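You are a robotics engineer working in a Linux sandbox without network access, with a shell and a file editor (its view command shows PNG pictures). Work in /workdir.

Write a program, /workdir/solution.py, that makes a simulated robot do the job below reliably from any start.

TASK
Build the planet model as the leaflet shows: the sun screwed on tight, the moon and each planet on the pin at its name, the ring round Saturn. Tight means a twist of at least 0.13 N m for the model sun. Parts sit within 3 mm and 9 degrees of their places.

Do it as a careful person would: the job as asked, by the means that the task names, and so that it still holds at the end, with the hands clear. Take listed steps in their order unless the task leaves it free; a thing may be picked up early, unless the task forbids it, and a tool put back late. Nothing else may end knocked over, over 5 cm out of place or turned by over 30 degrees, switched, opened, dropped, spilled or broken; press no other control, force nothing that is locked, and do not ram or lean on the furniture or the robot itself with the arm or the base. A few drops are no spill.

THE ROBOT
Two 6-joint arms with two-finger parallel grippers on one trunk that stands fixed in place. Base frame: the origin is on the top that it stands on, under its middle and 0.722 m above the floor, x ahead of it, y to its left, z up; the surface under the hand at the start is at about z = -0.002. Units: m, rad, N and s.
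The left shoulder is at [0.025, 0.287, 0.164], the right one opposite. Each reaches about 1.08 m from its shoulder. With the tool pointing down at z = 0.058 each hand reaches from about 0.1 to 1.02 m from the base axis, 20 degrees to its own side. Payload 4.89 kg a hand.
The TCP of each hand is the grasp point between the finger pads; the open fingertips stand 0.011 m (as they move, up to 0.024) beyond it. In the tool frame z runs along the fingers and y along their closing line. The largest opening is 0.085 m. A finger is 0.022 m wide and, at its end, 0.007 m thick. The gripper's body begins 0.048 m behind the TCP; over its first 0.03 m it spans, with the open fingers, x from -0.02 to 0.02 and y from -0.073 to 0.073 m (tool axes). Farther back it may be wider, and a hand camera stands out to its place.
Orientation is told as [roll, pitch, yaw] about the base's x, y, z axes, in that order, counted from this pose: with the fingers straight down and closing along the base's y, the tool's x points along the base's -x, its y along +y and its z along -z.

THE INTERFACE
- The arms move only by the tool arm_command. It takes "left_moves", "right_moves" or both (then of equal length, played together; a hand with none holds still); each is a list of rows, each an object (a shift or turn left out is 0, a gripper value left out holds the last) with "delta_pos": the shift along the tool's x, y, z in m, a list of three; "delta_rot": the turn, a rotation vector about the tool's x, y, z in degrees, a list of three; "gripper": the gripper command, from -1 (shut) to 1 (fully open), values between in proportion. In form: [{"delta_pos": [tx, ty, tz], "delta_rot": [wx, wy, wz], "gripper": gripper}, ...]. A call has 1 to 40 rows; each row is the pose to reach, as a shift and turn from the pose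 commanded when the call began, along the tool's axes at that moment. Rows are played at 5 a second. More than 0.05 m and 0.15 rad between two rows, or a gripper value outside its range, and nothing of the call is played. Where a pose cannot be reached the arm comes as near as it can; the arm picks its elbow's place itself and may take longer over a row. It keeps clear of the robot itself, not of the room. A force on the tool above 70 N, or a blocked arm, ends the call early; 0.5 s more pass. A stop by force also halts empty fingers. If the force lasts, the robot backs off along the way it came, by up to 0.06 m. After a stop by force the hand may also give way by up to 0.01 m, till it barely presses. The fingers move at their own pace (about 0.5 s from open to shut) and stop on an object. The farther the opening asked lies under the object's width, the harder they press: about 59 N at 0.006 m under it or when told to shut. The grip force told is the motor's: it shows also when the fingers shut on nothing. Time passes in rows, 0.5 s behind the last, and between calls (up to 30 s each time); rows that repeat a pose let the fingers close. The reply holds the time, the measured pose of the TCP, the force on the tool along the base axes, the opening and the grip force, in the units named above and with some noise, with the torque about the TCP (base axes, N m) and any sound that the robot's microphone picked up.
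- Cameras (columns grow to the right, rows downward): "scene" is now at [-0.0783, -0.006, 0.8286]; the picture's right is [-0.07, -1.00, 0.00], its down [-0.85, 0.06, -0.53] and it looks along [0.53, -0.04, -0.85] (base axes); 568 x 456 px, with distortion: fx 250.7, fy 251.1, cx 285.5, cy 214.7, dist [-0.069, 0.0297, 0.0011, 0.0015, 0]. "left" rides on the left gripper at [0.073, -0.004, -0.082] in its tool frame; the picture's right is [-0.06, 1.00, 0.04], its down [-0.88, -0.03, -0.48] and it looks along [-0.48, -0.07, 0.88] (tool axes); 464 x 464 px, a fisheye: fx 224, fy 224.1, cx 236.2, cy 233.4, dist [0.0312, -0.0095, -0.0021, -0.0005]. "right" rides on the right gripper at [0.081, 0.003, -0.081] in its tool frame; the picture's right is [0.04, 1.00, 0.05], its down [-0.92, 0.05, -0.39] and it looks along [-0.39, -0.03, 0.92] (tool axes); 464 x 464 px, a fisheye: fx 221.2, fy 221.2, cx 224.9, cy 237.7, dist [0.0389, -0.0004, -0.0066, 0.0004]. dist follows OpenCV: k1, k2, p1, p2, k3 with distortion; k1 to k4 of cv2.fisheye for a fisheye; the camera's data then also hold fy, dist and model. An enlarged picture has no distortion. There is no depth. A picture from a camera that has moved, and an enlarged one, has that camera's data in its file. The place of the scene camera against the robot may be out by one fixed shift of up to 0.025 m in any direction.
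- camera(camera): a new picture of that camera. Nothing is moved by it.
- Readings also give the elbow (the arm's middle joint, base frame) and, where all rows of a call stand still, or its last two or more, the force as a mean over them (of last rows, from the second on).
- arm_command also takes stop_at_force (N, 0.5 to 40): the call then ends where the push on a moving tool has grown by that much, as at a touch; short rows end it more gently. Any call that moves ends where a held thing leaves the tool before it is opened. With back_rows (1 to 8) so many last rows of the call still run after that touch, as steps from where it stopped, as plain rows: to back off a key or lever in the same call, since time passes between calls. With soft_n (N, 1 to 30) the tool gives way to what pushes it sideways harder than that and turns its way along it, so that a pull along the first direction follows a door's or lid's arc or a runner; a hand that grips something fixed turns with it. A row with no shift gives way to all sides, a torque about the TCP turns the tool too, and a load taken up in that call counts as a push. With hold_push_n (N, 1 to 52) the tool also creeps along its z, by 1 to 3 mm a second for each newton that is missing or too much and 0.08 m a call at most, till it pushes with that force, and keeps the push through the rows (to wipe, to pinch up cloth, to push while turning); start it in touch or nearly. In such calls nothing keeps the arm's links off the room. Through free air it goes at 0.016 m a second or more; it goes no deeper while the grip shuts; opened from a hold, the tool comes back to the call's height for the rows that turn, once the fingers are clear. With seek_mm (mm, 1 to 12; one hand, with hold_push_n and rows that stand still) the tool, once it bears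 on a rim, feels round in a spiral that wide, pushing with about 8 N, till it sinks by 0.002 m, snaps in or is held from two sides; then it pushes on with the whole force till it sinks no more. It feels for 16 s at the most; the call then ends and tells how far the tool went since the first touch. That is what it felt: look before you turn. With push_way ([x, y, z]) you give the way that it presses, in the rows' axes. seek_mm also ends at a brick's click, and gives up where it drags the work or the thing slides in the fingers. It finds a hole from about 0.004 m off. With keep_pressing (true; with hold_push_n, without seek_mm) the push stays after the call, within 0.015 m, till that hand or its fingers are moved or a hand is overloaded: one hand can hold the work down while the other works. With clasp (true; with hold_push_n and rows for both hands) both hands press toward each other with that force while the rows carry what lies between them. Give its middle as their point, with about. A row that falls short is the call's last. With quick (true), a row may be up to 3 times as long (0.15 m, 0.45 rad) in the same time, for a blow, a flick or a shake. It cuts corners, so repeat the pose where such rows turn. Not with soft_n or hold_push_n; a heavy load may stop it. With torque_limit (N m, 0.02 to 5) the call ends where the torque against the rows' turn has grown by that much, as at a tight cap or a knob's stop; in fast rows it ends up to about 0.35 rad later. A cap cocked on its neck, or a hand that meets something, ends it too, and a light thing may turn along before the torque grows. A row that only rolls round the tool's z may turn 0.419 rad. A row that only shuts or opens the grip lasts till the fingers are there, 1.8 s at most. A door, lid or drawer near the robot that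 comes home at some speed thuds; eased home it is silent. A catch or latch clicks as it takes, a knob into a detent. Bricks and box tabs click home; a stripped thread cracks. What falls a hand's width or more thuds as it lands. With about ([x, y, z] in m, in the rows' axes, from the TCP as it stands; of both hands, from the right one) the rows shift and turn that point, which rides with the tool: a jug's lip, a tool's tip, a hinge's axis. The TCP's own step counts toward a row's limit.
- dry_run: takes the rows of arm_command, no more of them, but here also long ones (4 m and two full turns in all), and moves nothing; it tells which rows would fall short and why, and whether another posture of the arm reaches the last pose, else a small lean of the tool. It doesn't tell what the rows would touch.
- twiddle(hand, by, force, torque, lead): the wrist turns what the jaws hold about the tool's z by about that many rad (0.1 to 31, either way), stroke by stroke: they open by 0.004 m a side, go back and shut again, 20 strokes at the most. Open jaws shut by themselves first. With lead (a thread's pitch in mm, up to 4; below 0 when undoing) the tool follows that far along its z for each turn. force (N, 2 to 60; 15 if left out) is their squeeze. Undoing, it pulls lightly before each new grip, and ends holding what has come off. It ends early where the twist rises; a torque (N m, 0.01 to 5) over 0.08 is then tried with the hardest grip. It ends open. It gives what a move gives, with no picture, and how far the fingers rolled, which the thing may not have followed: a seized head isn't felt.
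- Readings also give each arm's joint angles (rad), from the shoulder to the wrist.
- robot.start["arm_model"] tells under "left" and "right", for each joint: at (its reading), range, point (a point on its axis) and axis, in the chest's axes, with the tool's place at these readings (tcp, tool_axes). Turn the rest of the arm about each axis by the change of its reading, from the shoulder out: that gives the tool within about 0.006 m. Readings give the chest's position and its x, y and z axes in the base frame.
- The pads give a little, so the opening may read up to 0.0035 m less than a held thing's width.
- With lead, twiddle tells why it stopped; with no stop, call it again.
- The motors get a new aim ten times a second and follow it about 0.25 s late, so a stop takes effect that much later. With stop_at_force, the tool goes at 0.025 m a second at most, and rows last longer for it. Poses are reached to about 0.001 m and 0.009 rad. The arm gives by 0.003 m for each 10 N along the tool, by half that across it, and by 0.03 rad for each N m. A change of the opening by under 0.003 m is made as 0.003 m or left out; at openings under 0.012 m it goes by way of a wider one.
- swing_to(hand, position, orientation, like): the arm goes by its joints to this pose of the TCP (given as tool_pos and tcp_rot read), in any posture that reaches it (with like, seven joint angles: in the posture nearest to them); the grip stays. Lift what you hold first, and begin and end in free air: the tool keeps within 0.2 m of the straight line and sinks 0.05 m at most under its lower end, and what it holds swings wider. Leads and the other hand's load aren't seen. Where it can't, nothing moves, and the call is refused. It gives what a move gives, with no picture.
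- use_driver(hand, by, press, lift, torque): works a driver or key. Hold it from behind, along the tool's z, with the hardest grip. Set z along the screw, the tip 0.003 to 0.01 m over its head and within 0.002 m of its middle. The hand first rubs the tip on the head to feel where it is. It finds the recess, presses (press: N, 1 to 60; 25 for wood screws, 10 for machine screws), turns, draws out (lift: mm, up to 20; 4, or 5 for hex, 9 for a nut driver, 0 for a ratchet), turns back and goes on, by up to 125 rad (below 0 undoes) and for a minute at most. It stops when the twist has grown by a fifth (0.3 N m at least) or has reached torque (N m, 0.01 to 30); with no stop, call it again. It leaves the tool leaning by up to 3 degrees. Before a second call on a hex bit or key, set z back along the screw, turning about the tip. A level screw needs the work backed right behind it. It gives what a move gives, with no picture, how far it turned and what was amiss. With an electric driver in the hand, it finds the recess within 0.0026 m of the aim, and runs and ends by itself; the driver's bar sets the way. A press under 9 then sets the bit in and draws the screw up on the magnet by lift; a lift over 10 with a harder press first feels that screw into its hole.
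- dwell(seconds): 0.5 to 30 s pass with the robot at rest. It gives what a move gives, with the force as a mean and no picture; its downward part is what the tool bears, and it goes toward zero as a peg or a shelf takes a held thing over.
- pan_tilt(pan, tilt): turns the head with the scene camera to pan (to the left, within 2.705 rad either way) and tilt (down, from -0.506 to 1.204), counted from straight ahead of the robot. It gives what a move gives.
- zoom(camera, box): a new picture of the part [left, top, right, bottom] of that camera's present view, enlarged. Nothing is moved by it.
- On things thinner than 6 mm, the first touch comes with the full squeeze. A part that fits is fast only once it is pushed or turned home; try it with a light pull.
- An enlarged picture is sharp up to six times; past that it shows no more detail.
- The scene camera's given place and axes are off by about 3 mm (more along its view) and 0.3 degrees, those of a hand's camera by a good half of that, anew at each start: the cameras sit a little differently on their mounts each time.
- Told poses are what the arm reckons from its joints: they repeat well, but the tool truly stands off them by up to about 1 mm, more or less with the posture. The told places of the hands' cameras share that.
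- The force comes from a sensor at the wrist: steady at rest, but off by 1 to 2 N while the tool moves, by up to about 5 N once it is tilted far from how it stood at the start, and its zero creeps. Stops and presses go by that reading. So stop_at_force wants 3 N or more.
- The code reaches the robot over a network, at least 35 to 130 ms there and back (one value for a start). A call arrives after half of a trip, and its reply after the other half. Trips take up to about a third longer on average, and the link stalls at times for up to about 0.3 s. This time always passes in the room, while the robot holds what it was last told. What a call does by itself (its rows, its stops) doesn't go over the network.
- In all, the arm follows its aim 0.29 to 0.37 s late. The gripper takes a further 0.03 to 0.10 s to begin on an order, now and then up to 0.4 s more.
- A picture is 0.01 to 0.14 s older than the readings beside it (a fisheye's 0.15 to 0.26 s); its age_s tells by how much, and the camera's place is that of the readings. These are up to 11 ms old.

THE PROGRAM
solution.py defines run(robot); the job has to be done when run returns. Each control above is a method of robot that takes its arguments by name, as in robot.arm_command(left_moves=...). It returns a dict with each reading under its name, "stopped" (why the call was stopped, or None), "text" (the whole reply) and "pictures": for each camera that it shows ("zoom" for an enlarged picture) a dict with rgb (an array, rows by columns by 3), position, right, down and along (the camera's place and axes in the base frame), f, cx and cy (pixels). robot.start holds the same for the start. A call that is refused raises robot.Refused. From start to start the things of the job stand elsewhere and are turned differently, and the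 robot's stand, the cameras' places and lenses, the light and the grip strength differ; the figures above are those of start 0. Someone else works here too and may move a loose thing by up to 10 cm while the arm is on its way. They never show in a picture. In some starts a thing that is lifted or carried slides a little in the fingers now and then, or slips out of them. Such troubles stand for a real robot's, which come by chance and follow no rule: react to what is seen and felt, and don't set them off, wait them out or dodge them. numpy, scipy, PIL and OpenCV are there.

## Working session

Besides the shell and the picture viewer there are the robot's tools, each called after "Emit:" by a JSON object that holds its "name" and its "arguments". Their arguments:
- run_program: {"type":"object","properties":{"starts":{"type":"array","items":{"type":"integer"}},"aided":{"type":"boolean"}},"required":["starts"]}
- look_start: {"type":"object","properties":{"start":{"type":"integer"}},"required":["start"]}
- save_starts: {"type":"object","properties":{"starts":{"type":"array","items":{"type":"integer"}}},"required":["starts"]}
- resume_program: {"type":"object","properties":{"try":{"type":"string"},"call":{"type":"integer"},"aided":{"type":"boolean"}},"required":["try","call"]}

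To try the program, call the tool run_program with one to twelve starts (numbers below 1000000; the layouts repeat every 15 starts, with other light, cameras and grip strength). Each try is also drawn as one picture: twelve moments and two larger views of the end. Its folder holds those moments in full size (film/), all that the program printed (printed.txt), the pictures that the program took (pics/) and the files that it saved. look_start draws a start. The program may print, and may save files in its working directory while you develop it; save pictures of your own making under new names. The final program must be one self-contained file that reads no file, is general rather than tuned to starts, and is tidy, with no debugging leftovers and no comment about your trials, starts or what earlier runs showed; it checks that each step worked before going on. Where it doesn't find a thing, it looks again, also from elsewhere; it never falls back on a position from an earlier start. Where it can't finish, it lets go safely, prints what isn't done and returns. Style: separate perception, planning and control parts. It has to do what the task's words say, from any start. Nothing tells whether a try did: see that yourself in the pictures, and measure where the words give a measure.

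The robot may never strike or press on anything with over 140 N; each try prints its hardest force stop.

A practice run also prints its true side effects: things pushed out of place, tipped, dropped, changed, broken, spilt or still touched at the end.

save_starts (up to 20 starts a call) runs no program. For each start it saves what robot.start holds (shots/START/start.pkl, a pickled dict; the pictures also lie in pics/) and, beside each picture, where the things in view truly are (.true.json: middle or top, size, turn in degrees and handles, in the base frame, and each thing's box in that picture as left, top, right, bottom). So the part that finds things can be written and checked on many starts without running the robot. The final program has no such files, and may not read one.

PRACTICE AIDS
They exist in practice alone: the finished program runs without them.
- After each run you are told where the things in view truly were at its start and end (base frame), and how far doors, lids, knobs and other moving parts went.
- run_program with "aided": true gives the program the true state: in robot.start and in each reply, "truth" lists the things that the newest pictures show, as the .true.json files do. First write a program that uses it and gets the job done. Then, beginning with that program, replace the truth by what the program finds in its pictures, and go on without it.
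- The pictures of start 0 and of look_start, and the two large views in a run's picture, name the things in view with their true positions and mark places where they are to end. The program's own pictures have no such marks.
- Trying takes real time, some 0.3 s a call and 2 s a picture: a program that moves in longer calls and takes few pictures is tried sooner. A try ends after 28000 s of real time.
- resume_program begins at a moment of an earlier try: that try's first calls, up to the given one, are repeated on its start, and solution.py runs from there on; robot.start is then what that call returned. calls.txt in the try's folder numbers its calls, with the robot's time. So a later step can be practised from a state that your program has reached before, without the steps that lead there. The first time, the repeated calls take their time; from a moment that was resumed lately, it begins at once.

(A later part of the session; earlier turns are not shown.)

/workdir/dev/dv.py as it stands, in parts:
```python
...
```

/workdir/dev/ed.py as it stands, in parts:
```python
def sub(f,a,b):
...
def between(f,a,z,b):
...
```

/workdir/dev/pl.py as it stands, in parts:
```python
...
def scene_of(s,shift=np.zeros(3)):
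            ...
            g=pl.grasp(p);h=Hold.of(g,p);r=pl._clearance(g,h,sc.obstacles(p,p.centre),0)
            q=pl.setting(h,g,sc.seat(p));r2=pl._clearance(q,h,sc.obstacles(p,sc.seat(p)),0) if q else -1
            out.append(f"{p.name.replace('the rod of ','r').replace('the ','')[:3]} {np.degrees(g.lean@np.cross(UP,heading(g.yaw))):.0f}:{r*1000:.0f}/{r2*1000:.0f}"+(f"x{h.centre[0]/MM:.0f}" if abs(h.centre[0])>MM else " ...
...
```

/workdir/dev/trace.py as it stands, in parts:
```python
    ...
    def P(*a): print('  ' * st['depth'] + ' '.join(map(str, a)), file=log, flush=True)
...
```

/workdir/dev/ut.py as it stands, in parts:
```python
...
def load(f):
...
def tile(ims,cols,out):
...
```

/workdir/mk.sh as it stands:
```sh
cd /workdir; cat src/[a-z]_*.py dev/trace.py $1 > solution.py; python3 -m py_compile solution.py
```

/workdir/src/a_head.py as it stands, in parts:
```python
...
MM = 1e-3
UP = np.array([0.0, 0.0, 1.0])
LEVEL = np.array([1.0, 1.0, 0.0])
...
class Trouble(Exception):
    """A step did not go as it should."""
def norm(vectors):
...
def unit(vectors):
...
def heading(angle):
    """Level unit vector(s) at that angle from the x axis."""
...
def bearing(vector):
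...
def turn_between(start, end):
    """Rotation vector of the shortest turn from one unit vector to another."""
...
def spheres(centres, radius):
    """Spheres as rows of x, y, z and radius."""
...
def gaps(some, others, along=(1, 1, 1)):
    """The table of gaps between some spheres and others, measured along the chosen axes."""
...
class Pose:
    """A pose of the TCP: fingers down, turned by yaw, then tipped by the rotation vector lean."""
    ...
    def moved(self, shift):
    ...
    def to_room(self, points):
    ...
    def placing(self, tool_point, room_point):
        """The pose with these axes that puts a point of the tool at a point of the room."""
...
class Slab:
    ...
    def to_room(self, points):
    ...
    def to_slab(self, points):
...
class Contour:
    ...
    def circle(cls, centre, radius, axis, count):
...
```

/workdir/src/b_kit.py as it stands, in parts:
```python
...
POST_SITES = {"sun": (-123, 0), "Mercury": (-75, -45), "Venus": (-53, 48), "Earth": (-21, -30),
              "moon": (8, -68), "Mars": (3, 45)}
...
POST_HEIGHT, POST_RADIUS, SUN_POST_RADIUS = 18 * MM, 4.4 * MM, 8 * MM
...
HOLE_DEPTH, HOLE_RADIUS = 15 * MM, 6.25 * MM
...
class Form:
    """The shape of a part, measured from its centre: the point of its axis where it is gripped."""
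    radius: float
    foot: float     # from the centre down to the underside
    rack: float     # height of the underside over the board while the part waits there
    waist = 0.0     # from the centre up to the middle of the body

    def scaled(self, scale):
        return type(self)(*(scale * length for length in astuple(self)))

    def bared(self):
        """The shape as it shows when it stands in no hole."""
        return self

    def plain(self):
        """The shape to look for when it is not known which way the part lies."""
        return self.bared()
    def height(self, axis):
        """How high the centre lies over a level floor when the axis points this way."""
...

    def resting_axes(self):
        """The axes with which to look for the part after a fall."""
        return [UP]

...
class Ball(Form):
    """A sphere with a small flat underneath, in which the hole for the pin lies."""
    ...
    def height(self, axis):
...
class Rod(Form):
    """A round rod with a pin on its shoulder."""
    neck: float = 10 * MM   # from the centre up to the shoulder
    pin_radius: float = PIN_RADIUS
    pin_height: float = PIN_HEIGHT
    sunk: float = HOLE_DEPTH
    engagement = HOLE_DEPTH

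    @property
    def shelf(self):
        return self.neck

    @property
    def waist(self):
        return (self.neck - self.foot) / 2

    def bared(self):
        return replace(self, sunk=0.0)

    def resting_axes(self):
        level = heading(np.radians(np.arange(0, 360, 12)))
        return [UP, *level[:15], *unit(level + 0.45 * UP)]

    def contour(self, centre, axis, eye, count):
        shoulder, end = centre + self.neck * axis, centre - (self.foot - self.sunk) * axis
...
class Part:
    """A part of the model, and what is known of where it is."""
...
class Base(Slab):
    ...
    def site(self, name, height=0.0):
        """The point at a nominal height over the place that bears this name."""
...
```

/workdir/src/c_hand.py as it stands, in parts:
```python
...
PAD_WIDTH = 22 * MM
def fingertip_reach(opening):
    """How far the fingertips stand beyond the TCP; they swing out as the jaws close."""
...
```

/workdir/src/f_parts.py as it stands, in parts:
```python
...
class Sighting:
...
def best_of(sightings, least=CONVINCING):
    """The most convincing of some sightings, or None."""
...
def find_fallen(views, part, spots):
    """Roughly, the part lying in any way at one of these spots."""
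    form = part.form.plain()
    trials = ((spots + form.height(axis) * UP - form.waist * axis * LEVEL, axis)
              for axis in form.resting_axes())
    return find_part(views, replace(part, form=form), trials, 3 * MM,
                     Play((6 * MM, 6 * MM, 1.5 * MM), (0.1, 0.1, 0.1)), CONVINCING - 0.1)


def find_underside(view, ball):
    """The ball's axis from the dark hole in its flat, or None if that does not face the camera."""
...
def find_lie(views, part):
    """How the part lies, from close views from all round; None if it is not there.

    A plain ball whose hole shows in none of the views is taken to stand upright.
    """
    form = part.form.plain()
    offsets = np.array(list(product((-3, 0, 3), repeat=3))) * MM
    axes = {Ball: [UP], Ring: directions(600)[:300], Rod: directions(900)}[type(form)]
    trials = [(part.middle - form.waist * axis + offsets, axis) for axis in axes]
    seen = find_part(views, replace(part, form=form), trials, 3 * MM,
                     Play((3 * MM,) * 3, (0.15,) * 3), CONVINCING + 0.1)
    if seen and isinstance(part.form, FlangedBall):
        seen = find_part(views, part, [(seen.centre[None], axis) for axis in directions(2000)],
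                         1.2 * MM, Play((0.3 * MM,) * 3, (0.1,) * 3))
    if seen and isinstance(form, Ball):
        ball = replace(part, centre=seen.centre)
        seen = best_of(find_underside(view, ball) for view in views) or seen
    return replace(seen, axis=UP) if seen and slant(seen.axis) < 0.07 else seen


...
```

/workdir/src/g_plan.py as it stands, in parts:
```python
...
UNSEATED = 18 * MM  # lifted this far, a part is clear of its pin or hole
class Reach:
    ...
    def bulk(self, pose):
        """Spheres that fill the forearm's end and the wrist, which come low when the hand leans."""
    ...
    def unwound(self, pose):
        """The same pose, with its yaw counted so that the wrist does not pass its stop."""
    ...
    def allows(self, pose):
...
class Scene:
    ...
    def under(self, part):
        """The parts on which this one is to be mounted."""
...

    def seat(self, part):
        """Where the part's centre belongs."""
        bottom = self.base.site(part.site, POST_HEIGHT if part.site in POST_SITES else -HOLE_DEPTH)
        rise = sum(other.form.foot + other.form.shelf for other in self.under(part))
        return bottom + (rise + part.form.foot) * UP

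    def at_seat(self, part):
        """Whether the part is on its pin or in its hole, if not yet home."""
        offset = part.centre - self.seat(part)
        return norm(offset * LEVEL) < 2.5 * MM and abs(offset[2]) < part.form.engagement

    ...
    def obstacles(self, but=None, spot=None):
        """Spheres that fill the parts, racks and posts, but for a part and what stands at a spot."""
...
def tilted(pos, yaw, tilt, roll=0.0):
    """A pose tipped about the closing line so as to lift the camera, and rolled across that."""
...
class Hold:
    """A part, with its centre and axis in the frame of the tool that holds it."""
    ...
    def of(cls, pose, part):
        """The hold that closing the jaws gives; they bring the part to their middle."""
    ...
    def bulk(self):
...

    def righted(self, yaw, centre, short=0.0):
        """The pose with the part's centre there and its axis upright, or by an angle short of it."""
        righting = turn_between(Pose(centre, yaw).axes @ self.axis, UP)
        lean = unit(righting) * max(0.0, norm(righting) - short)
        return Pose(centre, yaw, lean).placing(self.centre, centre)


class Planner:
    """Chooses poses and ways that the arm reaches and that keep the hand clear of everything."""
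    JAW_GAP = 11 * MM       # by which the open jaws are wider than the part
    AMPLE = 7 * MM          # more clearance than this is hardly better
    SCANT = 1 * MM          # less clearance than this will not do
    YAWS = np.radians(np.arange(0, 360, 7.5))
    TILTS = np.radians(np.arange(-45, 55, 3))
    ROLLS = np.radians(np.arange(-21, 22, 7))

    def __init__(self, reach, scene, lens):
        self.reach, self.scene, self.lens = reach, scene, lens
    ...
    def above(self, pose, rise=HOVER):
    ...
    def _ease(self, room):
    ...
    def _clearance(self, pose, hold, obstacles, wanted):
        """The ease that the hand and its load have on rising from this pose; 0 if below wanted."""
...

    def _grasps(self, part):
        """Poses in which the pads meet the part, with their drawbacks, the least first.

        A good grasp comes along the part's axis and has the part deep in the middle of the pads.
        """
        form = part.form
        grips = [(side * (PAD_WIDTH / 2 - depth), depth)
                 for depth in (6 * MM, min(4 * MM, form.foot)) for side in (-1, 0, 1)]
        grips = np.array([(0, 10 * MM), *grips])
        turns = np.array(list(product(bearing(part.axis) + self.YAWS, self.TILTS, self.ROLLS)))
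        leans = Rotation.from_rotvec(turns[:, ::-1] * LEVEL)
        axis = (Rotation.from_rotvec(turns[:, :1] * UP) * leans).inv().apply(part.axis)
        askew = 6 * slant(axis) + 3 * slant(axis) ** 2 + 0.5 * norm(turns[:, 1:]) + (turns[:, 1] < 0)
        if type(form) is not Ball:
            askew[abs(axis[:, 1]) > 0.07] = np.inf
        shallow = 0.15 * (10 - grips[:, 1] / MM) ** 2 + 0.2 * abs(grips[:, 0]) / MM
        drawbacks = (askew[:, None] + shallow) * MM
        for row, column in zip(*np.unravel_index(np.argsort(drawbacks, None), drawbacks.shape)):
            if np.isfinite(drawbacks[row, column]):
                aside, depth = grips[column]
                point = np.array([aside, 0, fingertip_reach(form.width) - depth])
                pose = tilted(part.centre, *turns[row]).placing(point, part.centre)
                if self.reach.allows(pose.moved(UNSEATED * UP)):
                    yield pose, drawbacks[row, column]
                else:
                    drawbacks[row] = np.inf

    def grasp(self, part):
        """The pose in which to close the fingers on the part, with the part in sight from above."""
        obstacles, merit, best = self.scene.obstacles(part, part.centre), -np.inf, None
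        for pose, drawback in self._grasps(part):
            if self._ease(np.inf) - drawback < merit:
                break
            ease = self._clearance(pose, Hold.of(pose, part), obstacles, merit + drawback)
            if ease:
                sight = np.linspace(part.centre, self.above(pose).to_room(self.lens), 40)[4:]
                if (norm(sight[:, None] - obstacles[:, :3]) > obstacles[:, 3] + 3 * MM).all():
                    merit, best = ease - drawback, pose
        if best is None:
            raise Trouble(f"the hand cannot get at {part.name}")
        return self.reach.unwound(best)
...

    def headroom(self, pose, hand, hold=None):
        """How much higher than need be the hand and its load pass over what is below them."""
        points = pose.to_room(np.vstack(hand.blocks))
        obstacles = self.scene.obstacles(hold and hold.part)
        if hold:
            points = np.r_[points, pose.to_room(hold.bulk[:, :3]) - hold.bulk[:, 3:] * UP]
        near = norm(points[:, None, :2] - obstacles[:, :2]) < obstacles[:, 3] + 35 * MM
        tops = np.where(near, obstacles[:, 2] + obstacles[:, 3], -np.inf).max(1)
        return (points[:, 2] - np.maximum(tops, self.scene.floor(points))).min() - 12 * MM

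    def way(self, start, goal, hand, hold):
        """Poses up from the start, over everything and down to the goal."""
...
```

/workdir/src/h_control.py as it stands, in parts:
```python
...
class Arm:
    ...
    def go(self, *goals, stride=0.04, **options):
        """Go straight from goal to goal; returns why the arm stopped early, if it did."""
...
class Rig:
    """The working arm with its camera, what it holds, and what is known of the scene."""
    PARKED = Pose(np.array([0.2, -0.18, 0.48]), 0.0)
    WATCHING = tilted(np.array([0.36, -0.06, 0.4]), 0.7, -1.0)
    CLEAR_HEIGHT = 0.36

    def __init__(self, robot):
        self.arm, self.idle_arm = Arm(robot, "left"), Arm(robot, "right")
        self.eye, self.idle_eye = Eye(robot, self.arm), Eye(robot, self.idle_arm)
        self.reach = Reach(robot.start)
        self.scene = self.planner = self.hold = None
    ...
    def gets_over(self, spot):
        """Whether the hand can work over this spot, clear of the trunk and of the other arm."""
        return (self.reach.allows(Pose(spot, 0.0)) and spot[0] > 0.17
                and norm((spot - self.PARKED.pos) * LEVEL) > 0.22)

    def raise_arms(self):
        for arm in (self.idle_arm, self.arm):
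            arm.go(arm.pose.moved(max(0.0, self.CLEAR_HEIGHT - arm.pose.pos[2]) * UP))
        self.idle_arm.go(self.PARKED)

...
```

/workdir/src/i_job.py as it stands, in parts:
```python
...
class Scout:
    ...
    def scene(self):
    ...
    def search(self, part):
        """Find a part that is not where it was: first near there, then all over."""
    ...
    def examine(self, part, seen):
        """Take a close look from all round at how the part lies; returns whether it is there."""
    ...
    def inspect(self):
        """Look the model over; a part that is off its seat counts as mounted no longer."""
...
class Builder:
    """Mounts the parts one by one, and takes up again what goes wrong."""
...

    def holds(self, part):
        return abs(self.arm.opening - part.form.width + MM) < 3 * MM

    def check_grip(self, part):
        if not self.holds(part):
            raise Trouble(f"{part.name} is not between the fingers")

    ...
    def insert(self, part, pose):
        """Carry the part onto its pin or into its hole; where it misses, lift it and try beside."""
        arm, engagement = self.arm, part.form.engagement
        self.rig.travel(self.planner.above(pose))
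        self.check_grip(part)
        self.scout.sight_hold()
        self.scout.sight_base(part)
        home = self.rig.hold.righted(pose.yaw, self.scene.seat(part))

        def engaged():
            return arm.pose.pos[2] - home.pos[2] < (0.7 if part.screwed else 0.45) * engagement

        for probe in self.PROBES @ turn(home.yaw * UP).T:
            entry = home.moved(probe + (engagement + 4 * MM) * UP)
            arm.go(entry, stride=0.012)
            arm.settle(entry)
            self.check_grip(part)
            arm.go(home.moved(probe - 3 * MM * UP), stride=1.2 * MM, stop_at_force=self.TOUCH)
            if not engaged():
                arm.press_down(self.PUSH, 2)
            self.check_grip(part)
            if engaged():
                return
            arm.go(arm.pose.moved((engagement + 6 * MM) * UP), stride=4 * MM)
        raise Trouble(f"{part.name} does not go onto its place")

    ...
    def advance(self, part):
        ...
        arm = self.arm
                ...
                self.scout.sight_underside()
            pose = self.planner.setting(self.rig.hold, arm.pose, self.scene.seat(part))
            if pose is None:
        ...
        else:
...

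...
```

View /tmp/t.png

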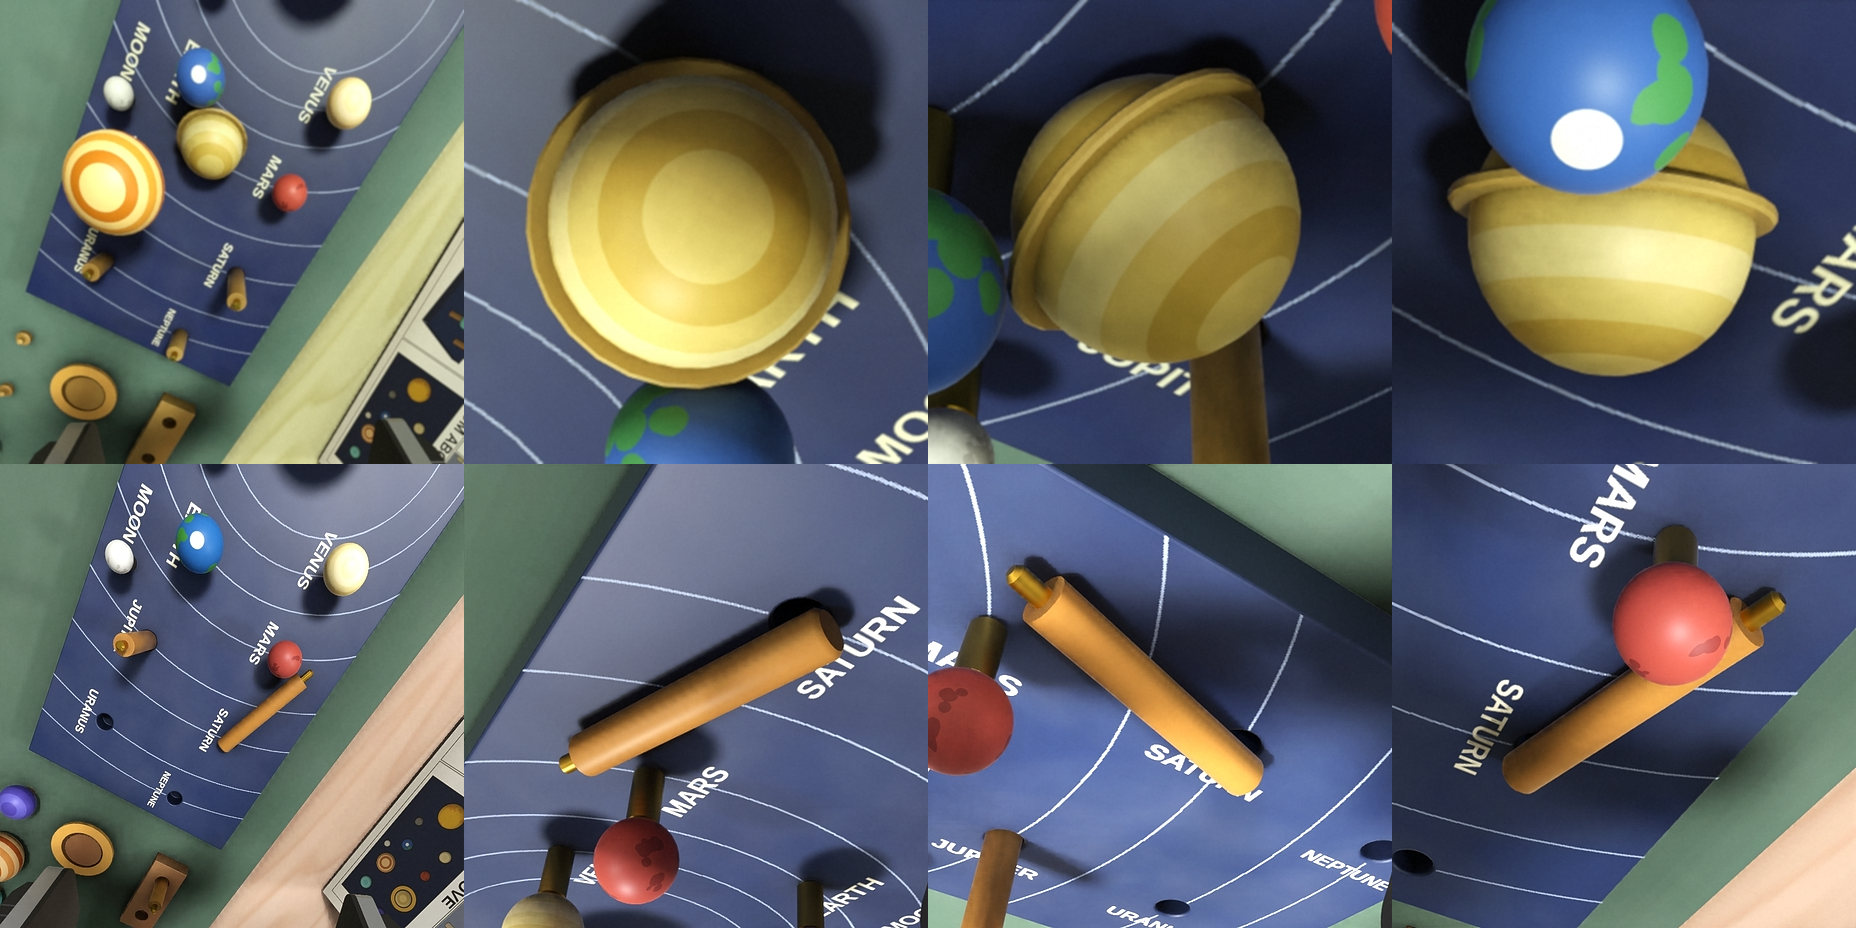

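```bash
cd /workdir; nproc; cat > dev/mc.py <<'E'
import os;os.environ['OMP_NUM_THREADS']='1';os.environ['OPENBLAS_NUM_THREADS']='1'
__name__='x';exec(open('/workdir/dev/pl.py').read());__name__='__main__'
from multiprocessing import Pool
cv2.setNumThreads(1)
def case(i):
    rng=np.random.default_rng(i);sc=scene_of(int(rng.integers(15)));k=i%15
    for p in sc.parts[:k]: p.centre=sc.seat(p);p.mounted=True
    p=sc.parts[k];ob=sc.obstacles(p);p.form=p.form
    while 1:
        spot=sc.base.to_room([*(rng.uniform(-.47,.47,2)*sc.base.size),0])
        ax=heading(rng.uniform(0,6.3)) if isinstance(p.form,Rod) else UP if isinstance(p.form,Ring) else unit(rng.normal(size=3))
        p.axis=ax;p.centre=spot+p.form.height(ax)*UP-p.form.waist*ax
        if gaps(p.bulk(),ob).min()>-0.5*MM: return sc,p
def one(i):
    sc,p=case(i);pl=Planner(reach,sc,np.array([0.08,0,-0.082]));t=time.time()
    try: pl.grasp(p);r='ok'
    except Trouble:
        r='NO'
        if hasattr(pl,'nudge'):
            try: pl.nudge(p);r='nudge'
            except Trouble: pass
    return i,p.name,r,time.time()-t
if len(sys.argv)>1:
  with Pool(os.cpu_count()) as P: R=P.map(one,range(int(sys.argv[1])),1)
  for k in range(15):
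    r=R[k::15];print(r[0][1],sum(x[2]=='ok' for x in r),'/',len(r),'nudge',[x[0] for x in r if x[2]=='nudge'],'no',[x[0] for x in r if x[2]=='NO'],'tmax',round(max(x[3] for x in r)))
E
time timeout 560 python3 dev/mc.py 90
```

```text
2
sun 6 / 6 nudge [] no [] tmax 0
Mercury 5 / 6 nudge [] no [31] tmax 30
Venus 6 / 6 nudge [] no [] tmax 5
Earth 6 / 6 nudge [] no [] tmax 11
moon 6 / 6 nudge [] no [] tmax 14
Mars 6 / 6 nudge [] no [] tmax 20
the rod of Jupiter 5 / 6 nudge [] no [51] tmax 2
the rod of Saturn 2 / 6 nudge [] no [22, 37, 52, 67] tmax 2
the rod of Uranus 1 / 6 nudge [] no [23, 38, 53, 68, 83] tmax 2
the rod of Neptune 3 / 6 nudge [] no [9, 24, 39] tmax 2
Jupiter 6 / 6 nudge [] no [] tmax 3
Saturn 5 / 6 nudge [] no [71] tmax 2
Uranus 6 / 6 nudge [] no [] tmax 16
Neptune 6 / 6 nudge [] no [] tmax 17
the ring 5 / 6 nudge [] no [89] tmax 5
real	3m25.584s
user	6m31.617s
sys	0m2.114s
```

```bash
cd /workdir; cat runs/02[0-4]*/log.txt runs/031*/log.txt | grep -E "= find_(lie|shown)" | grep -v "rod\|ring\|None\|\[0.0, 0.0, 1.0\]" | sed -E 's/ *= (find_[a-z]+) [^ ]+ ([A-Za-z]+) .*\],([0-9.]+)\).*/\3 \1 \2/' | sort -n | head -40 | tr '\n' ';'; echo; head -12 runs/031_start75/log.txt | cut -c1-200; python3 - <<'E'
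import pickle
st=pickle.load(open('/workdir/shots/0/start.pkl','rb'))
print(st['arm_model']['right'])
E
sed -n 1,8p runs/031_start75/calls.txt | cut -c1-200
```

```text
0.56 find_lie Saturn;0.57 find_shown Jupiter;0.58 find_lie Saturn;0.60 find_shown sun;0.62 find_shown sun;0.65 find_lie Jupiter;0.66 find_shown sun;0.67 find_shown moon;0.70 find_shown sun;0.71 find_shown sun;0.73 find_shown Earth;0.73 find_shown sun;0.81 find_shown Mars;0.82 find_lie Venus;0.83 find_shown Mars;0.83 find_shown Venus;0.84 find_shown Jupiter;0.84 find_shown Mercury;0.85 find_lie Saturn;0.85 find_shown Earth;0.85 find_shown Neptune;0.85 find_shown moon;0.85 find_shown sun;0.86 find_shown Earth;0.86 find_shown sun;0.86 find_shown sun;0.87 find_lie Saturn;0.87 find_shown moon;0.88 find_shown Earth;0.88 find_shown Earth;0.88 find_shown Mercury;0.88 find_shown Mercury;0.88 find_shown Mercury;0.88 find_shown Neptune;0.88 find_shown Venus;0.88 find_shown sun;0.89 find_lie Saturn;0.89 find_lie Venus;0.89 find_shown sun;0.89 find_shown sun;
   TRUTH long rod [0.207, 0.031, 0.049] tilt 0 yaw -94.0 [0.009, 0.088]
   TRUTH short rod [0.237, -0.006, 0.036] tilt 0 yaw 173.0 [0.009, 0.063]
#3 1.1 arm_c 1 [426.0, -210.2, 359.7] F [-0.4, -0.3, -0.4] w 85.3 T -0.02
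#4 2.0 arm_c 1 [514.1, 223.6, 359.3] F [-0.9, -0.6, -0.7] w 85.3 T 0.01
#5 4.1 arm_c 7 [199.7, -180.1, 480.5] F [0.4, -0.3, 0.3] w 85.3 T -0.01
> explore
  > find_base
    #6 8.2 arm_c 17 [450.0, -50.1, 330.3] F [-1.1, -0.3, -0.4] w 85.3 T 0.01
    #7 9.3 dwell [450.0, -49.9, 330.5] F [-1.4, -0.4, -0.3] w 85.3 T 0.02
    = spot_base (v0) [450.0, -50.0, 0.0] -> Base([417.0, -135.1, 20.0],130.00,0.9700) (0.2s)
    #9 10.9 arm_c 3 [416.5, -135.8, 270.0] F [-0.4, 0.1, 0.3] w 85.3 T 0.01
    #10 12.0 dwell [416.7, -135.4, 270.4] F [-0.2, 0.3, 0.3] w 85.3 T 0.02
{'at': [0.1583, -0.23911, 0.0, 2.01935, 1.78181, 1.5687, 0.15882], 'range': [[-2.96706, 2.96706], [-1.65806, 1.95477], [0.0, 0.0], [0.03491, 2.86234], [-1.15192, 4.76475], [-2.96706, 2.96706], [-3.05433, 3.05433]], 'point': [[0.06, -0.42, 0.0], [0.0382, -0.2837, 0.0], [0.0382, -0.2837, 0.0], [-0.0405, -0.429, 0.4129], [0.3381, -0.3685, 0.3315], [0.3181, -0.2431, 0.3315], [0.417, -0.2271, 0.2316]], 'axis': [[0.0, 0.0, 1.0], [-0.1577, 0.9875, 0.0], [0.0, 0.0, 0.0], [-0.1577, 0.9875, 0.0], [0.1577, -0.9875, 0.0], [-0.9875, -0.1577, -0.0016], [0.0012, 0.0024, -1.0]], 'slides': [False, False, False, False, False, False, False], 'tcp': [0.4171, -0.2267, 0.0896], 'tool_axes': [[-1.0, 0.0005, -0.0012], [0.0005, 1.0, 0.0024], [0.0012, 0.0024, -1.0]]}
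1 0.1 s camera
2 0.2 s camera
3 1.1 s arm_command
4 2.0 s arm_command
5 4.1 s arm_command
6 8.2 s arm_command
7 9.3 s dwell
8 9.3 s zoom
```

```bash
cd /workdir; cp -r src /tmp/src_031; cat > /tmp/e.py <<'E'
exec(open('/workdir/dev/ed.py').read())
k='src/b_kit.py';g='src/g_plan.py';j='src/i_job.py';h='src/h_control.py';f='src/f_parts.py'
sub(k,'''    waist = 0.0     # from the centre up to the middle of the body
''','''    waist = 0.0     # from the centre up to the middle of the body
    shank = 0.0     # how far below the centre it can be gripped as well
    slants = np.radians(np.arange(0, 181, 10))      # at which it can be set down
''')
sub(k,'''    def resting_axes(self):
        """The axes with''','''    def resting(self, spots, axis):
        """Where the centre is when the part lies on spots of a floor with its axis this way."""
        return spots + self.height(axis) * UP - self.waist * axis * LEVEL

    def resting_axes(self):
        """The axes with''')
sub(k,'''    engagement = HOLE_DEPTH

    @property
    def shelf(self):
        return self.neck
''','''    engagement = HOLE_DEPTH
    slants = np.radians([0, 90])

    @property
    def shelf(self):
        return self.neck

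    @property
    def shank(self):
        return min(self.foot - 5 * MM, 40 * MM)
''')
sub(f,'''    trials = ((spots + form.height(axis) * UP - form.waist * axis * LEVEL, axis)
              for axis in form.resting_axes())
''','''    trials = ((form.resting(spots, axis), axis) for axis in form.resting_axes())
''')
sub(f,'''        seen = best_of(find_underside(view, ball) for view in views) or seen
''','''        holed = best_of(find_underside(view, ball) for view in views)
        if holed and (type(part.form) is Ball or abs(holed.axis @ seen.axis) > 0.95):
            seen = holed
''')
between(g,'    def seat(self, part):','    def at_seat','''    def footing(self, part):
        """The spot on which the part belongs."""
        bottom = self.base.site(part.site, POST_HEIGHT if part.site in POST_SITES else -HOLE_DEPTH)
        return bottom + sum(other.form.foot + other.form.shelf for other in self.under(part)) * UP

    def seat(self, part):
        """Where the part's centre belongs."""
        return part.form.resting(self.footing(part), UP)

''')
between(g,'    def righted(','\n\nclass Planner','''    def resting(self, spot, yaw, slant=0.0):
        """The pose in which the part rests on a spot, upright or at a slant."""
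        righting = turn_between(Pose(spot, yaw).axes @ self.axis, UP)
        pose = Pose(spot, yaw, righting - slant * unit(righting))
        return pose.placing(self.centre, self.part.form.resting(spot, pose.axes @ self.axis))
''')
between(g,'    def _grasps(','    def headroom','''    def _grasps(self, part):
        """Poses in which the pads meet the part, with their drawbacks, the least first.

        A good grasp comes along the part's axis and has its centre deep in the middle of the pads.
        """
        form = part.form
        on_pads = [(0, 10 * MM)] + [(side * (PAD_WIDTH / 2 - depth), depth) for side in (-1, 0, 1)
                                    for depth in (6 * MM, min(4 * MM, form.foot))]
        grips = np.array([(*place, below) for place in on_pads
                          for below in np.arange(0, form.shank + MM, 8 * MM)])
        turns = np.array(list(product(bearing(part.axis) + self.YAWS, self.TILTS, self.ROLLS)))
        leans = Rotation.from_rotvec(turns[:, ::-1] * LEVEL)
        axis = (Rotation.from_rotvec(turns[:, :1] * UP) * leans).inv().apply(part.axis)
        askew = 3 * slant(axis) * (2 + slant(axis)) + 0.5 * norm(turns[:, 1:]) + (turns[:, 1] < 0)
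        askew[abs(axis[:, 1]) > 0.07] += {Ball: 0, FlangedBall: 25}.get(type(form), np.inf)
        poor = 0.15 * (10 - grips[:, 1] / MM) ** 2 + 0.2 * (abs(grips[:, 0]) + grips[:, 2]) / MM
        drawbacks = (askew[:, None] + poor) * MM
        for row, column in zip(*np.unravel_index(np.argsort(drawbacks, None), drawbacks.shape)):
            if np.isfinite(drawbacks[row, column]):
                aside, depth, below = grips[column]
                point = np.array([aside, 0, fingertip_reach(form.width) - depth])
                gripped = part.centre - below * part.axis
                pose = tilted(gripped, *turns[row]).placing(point, gripped)
                if self.reach.allows(pose.moved(UNSEATED * UP)):
                    yield pose, drawbacks[row, column]
                else:
                    drawbacks[row] = np.inf

    def grasp(self, part):
        """The pose in which to close the fingers on the part, with the part in sight from above."""
        obstacles, merit, best = self.scene.obstacles(part, part.centre), -np.inf, None
        for pose, drawback in self._grasps(part):
            if self._ease(np.inf) - drawback < merit:
                break
            ease = self._clearance(pose, Hold.of(pose, part), obstacles, merit + drawback)
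            if ease:
                target = part.centre if slant(part.axis) < 0.5 else part.middle
                sight = np.linspace(target, self.above(pose).to_room(self.lens), 40)[4:]
                if gaps(spheres(sight, 3 * MM), obstacles).min() > 0:
                    merit, best = ease - drawback, pose
        if best is None:
            raise Trouble(f"the hand cannot get at {part.name}")
        return self.reach.unwound(best)

    def setting(self, hold, start, spot, slant=0.0):
        """The pose in which the held part rests on a spot, or None if the hand has no room."""
        obstacles, merit, best = self.scene.obstacles(hold.part, spot), -np.inf, None
        for yaw in start.yaw + self.YAWS:
            pose = self.reach.unwound(hold.resting(spot, yaw, slant))
            drawback = 0.2 * MM * abs(pose.yaw - start.yaw)
            ease = norm(pose.lean) < 1 and self._clearance(pose, hold, obstacles, merit + drawback)
            if ease:
                merit, best = ease - drawback, pose
        return best

    def parking(self, hold, start, spots):
        """The pose in which to leave the held part at one of the spots, as upright as may be."""
        for fall, slant, spot in product(np.array([0, 3, 8]) * MM, hold.part.form.slants, spots):
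            pose = self.setting(hold, start, spot + fall * UP, slant)
            if pose:
                return pose
        raise Trouble(f"the hand has no room to set {hold.part.name} down")

''')
sub(j,'''        return abs(self.arm.opening - part.form.width + MM) < 3 * MM

    def check_grip(self, part):
        if not self.holds(part):
''','''        if not 2 * part.form.radius - 4 * MM < self.arm.opening < part.form.width + 2 * MM:
''')
sub(j,'def holds(self, part):','def check_grip(self, part):')
sub(j,'self.rig.hold.righted(pose.yaw, self.scene.seat(part))','self.rig.hold.resting(self.scene.footing(part), pose.yaw)')
sub(j,'self.planner.setting(self.rig.hold, arm.pose, self.scene.seat(part))','self.planner.setting(self.rig.hold, arm.pose, self.scene.footing(part))')
sub(h,'PARKED = Pose(np.array([0.2, -0.18, 0.48]), 0.0)','PARKED = tilted(np.array([0.32, -0.11, 0.82]), 0.55, -1.5)')
between(h,'        """Whether the hand can work over this spot','\n    def raise_arms','''        """Whether the hand can work over this spot, clear of the trunk."""
        return self.reach.allows(Pose(spot, 0.0)) and spot[0] > 0.2
''')
E
python3 /tmp/e.py; sed -i 's/pl.setting(h,g,sc.seat(p))/pl.setting(h,g,sc.footing(p))/' dev/pl.py; python3 dev/pl.py 0 5; sed -i 's/P.map(one,range(int(sys.argv\[1\])),1)/P.map(one,[i for i in range(int(sys.argv[1])) if i%15 in K],1)/; s/for k in range(15):/for k in K:/; s/r=R\[k::15\]/r=[x for x in R if x[0]%15==k]/; s/^if len(sys.argv)>1:/if len(sys.argv)>1:\n  K=list(map(int,sys.argv[2:])) or range(15)/' dev/mc.py; time timeout 500 python3 dev/mc.py 150 6 7 8 9 11 14
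```

```text
0 sun 18:7/8 Mer 0:7/8 Ven 0:7/8 Ear 3:7/7 moo 0:6/8 Mar 15:7/8 rJu 0:8/8 rSa 0:8/8 rUr 6:8/8 rNe 0:8/8 Jup 0:8/8 Sat 3:8/8 Ura 0:8/8 Nep 0:8/8 rin 0:7/8d6 5.6
5 sun 27:7/8x-5d6 Mer 0:7/8 Ven 0:7/8 Ear 15:7/8 moo 6:7/8d6 Mar 33:7/8x-5d6 rJu 12:8/8 rSa 0:8/8 rUr 0:8/8 rNe 21:8/8 Jup 0:8/8 Sat 18:8/8 Ura 6:8/8 Nep 0:8/8 rin 0:7/8d6 11.7
the rod of Jupiter 8 / 10 nudge [] no [51, 111] tmax 9
the rod of Saturn 8 / 10 nudge [] no [127, 142] tmax 8
the rod of Uranus 8 / 10 nudge [] no [38, 53] tmax 8
the rod of Neptune 10 / 10 nudge [] no [] tmax 7
Saturn 10 / 10 nudge [] no [] tmax 7
the ring 7 / 10 nudge [] no [89, 104, 119] tmax 5
real	1m57.785s
user	3m46.970s
sys	0m1.300s
```

```bash
cd /workdir; cat > /tmp/a.py <<'E'
import sys;A=sys.argv[1:];sys.argv=sys.argv[:1]
exec(open('/workdir/dev/mc.py').read())
ims=[]
for i in map(int,A):
    sc,p=case(i);im=np.full((320,520,3),255,np.uint8)
    px=lambda q:tuple((sc.base.to_slab(q)[:2]*(1500,-1500)+(260,160)).astype(int).tolist())
    for s in sc.obstacles(p): cv2.circle(im,px(s[:3]),int(s[3]*1500),(0,0,0),1)
    for s in p.bulk(): cv2.circle(im,px(s[:3]),int(s[3]*1500),(255,0,0),1)
    cv2.circle(im,px(p.centre),3,(0,0,255),-1);cv2.putText(im,f'{i} {p.name}',(5,15),0,.5,(0,0,0));cv2.rectangle(im,(0,0),(519,319),(0,0,0));ims.append(im)
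tile(ims,3,'/tmp/t.png')
E
python3 /tmp/a.py 51 111 127 142 38 53 89 104 119
```

```text
(no output)
```

View /tmp/t.png

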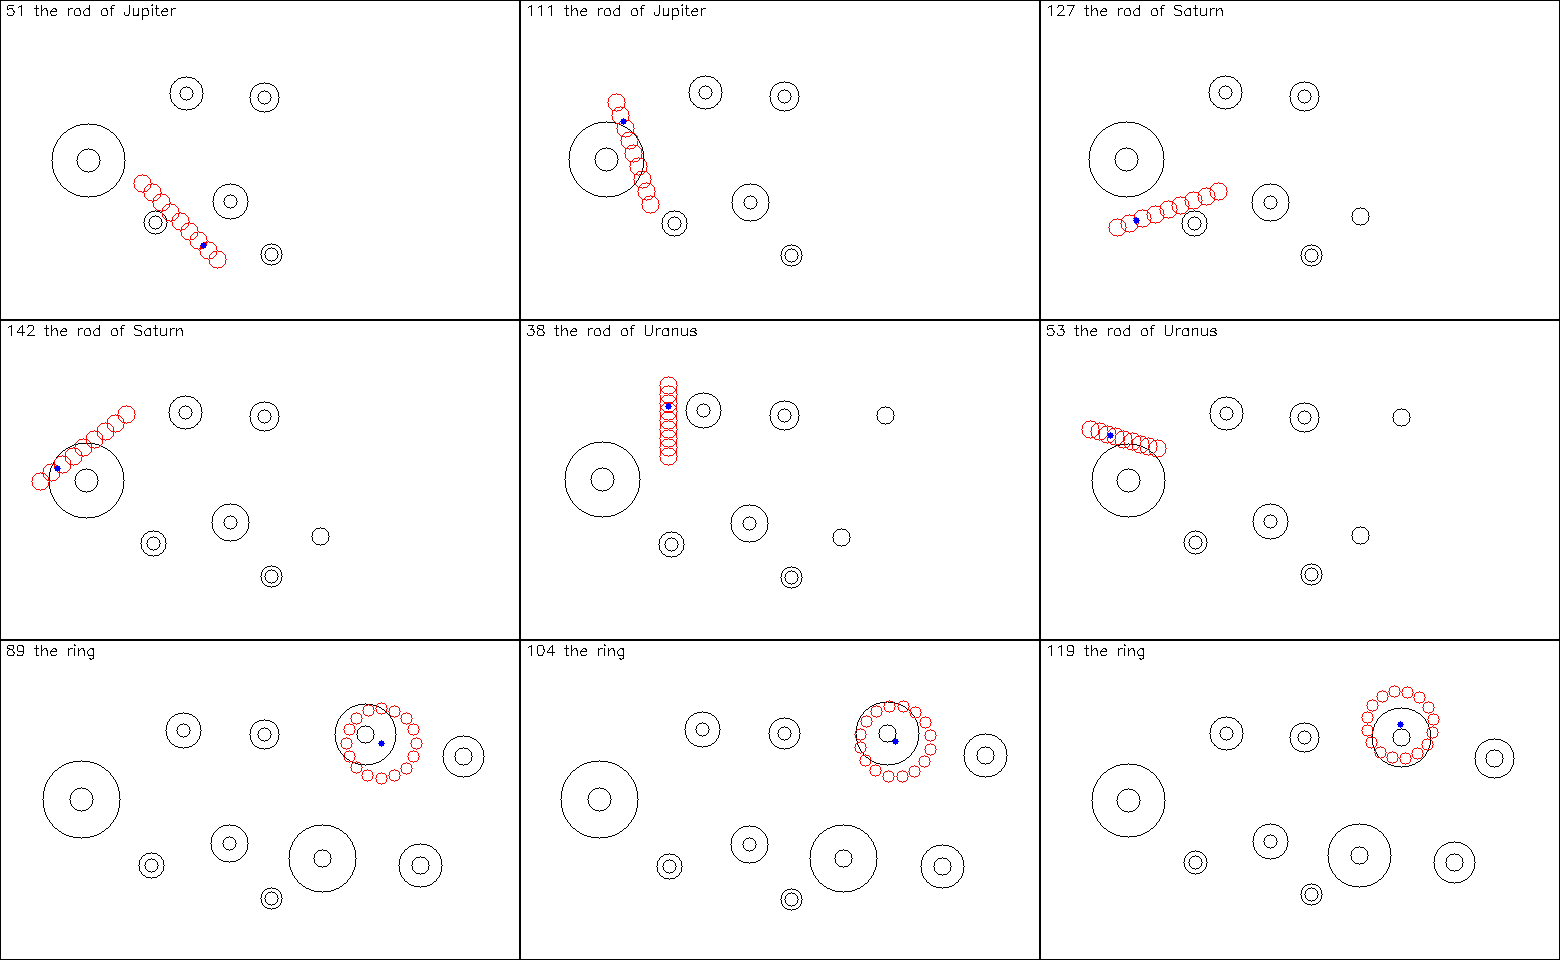

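```bash
cd /workdir; cat > dev/x_lost.py <<'E'


def experiment(st, robot):
    def build(self):
        ghost = Part('ghost', 'sun', Ball(0.012, 0.011, 0.007), (255, 0, 255))
        try: self.scout.search(ghost)
        except Trouble as e: print(e)
        b = self.scene.board
        side = np.sign(b.to_slab(np.array([0., -0.3, 0]))[1])
        for x in (-0.4, -0.15, 0.15, 0.4):
            self.scout.examine(ghost, Sighting(b.to_room([x, side * 0.19, 0.003]), UP, 1))
        self.scout.inspect()
        self.rig.idle_arm.go(self.rig.WATCHING.moved(0.2 * UP)); self.rig.idle_arm.go(self.rig.PARKED)
    Builder.build = build
E
sh mk.sh dev/x_lost.py
```

```text
(no output)
```

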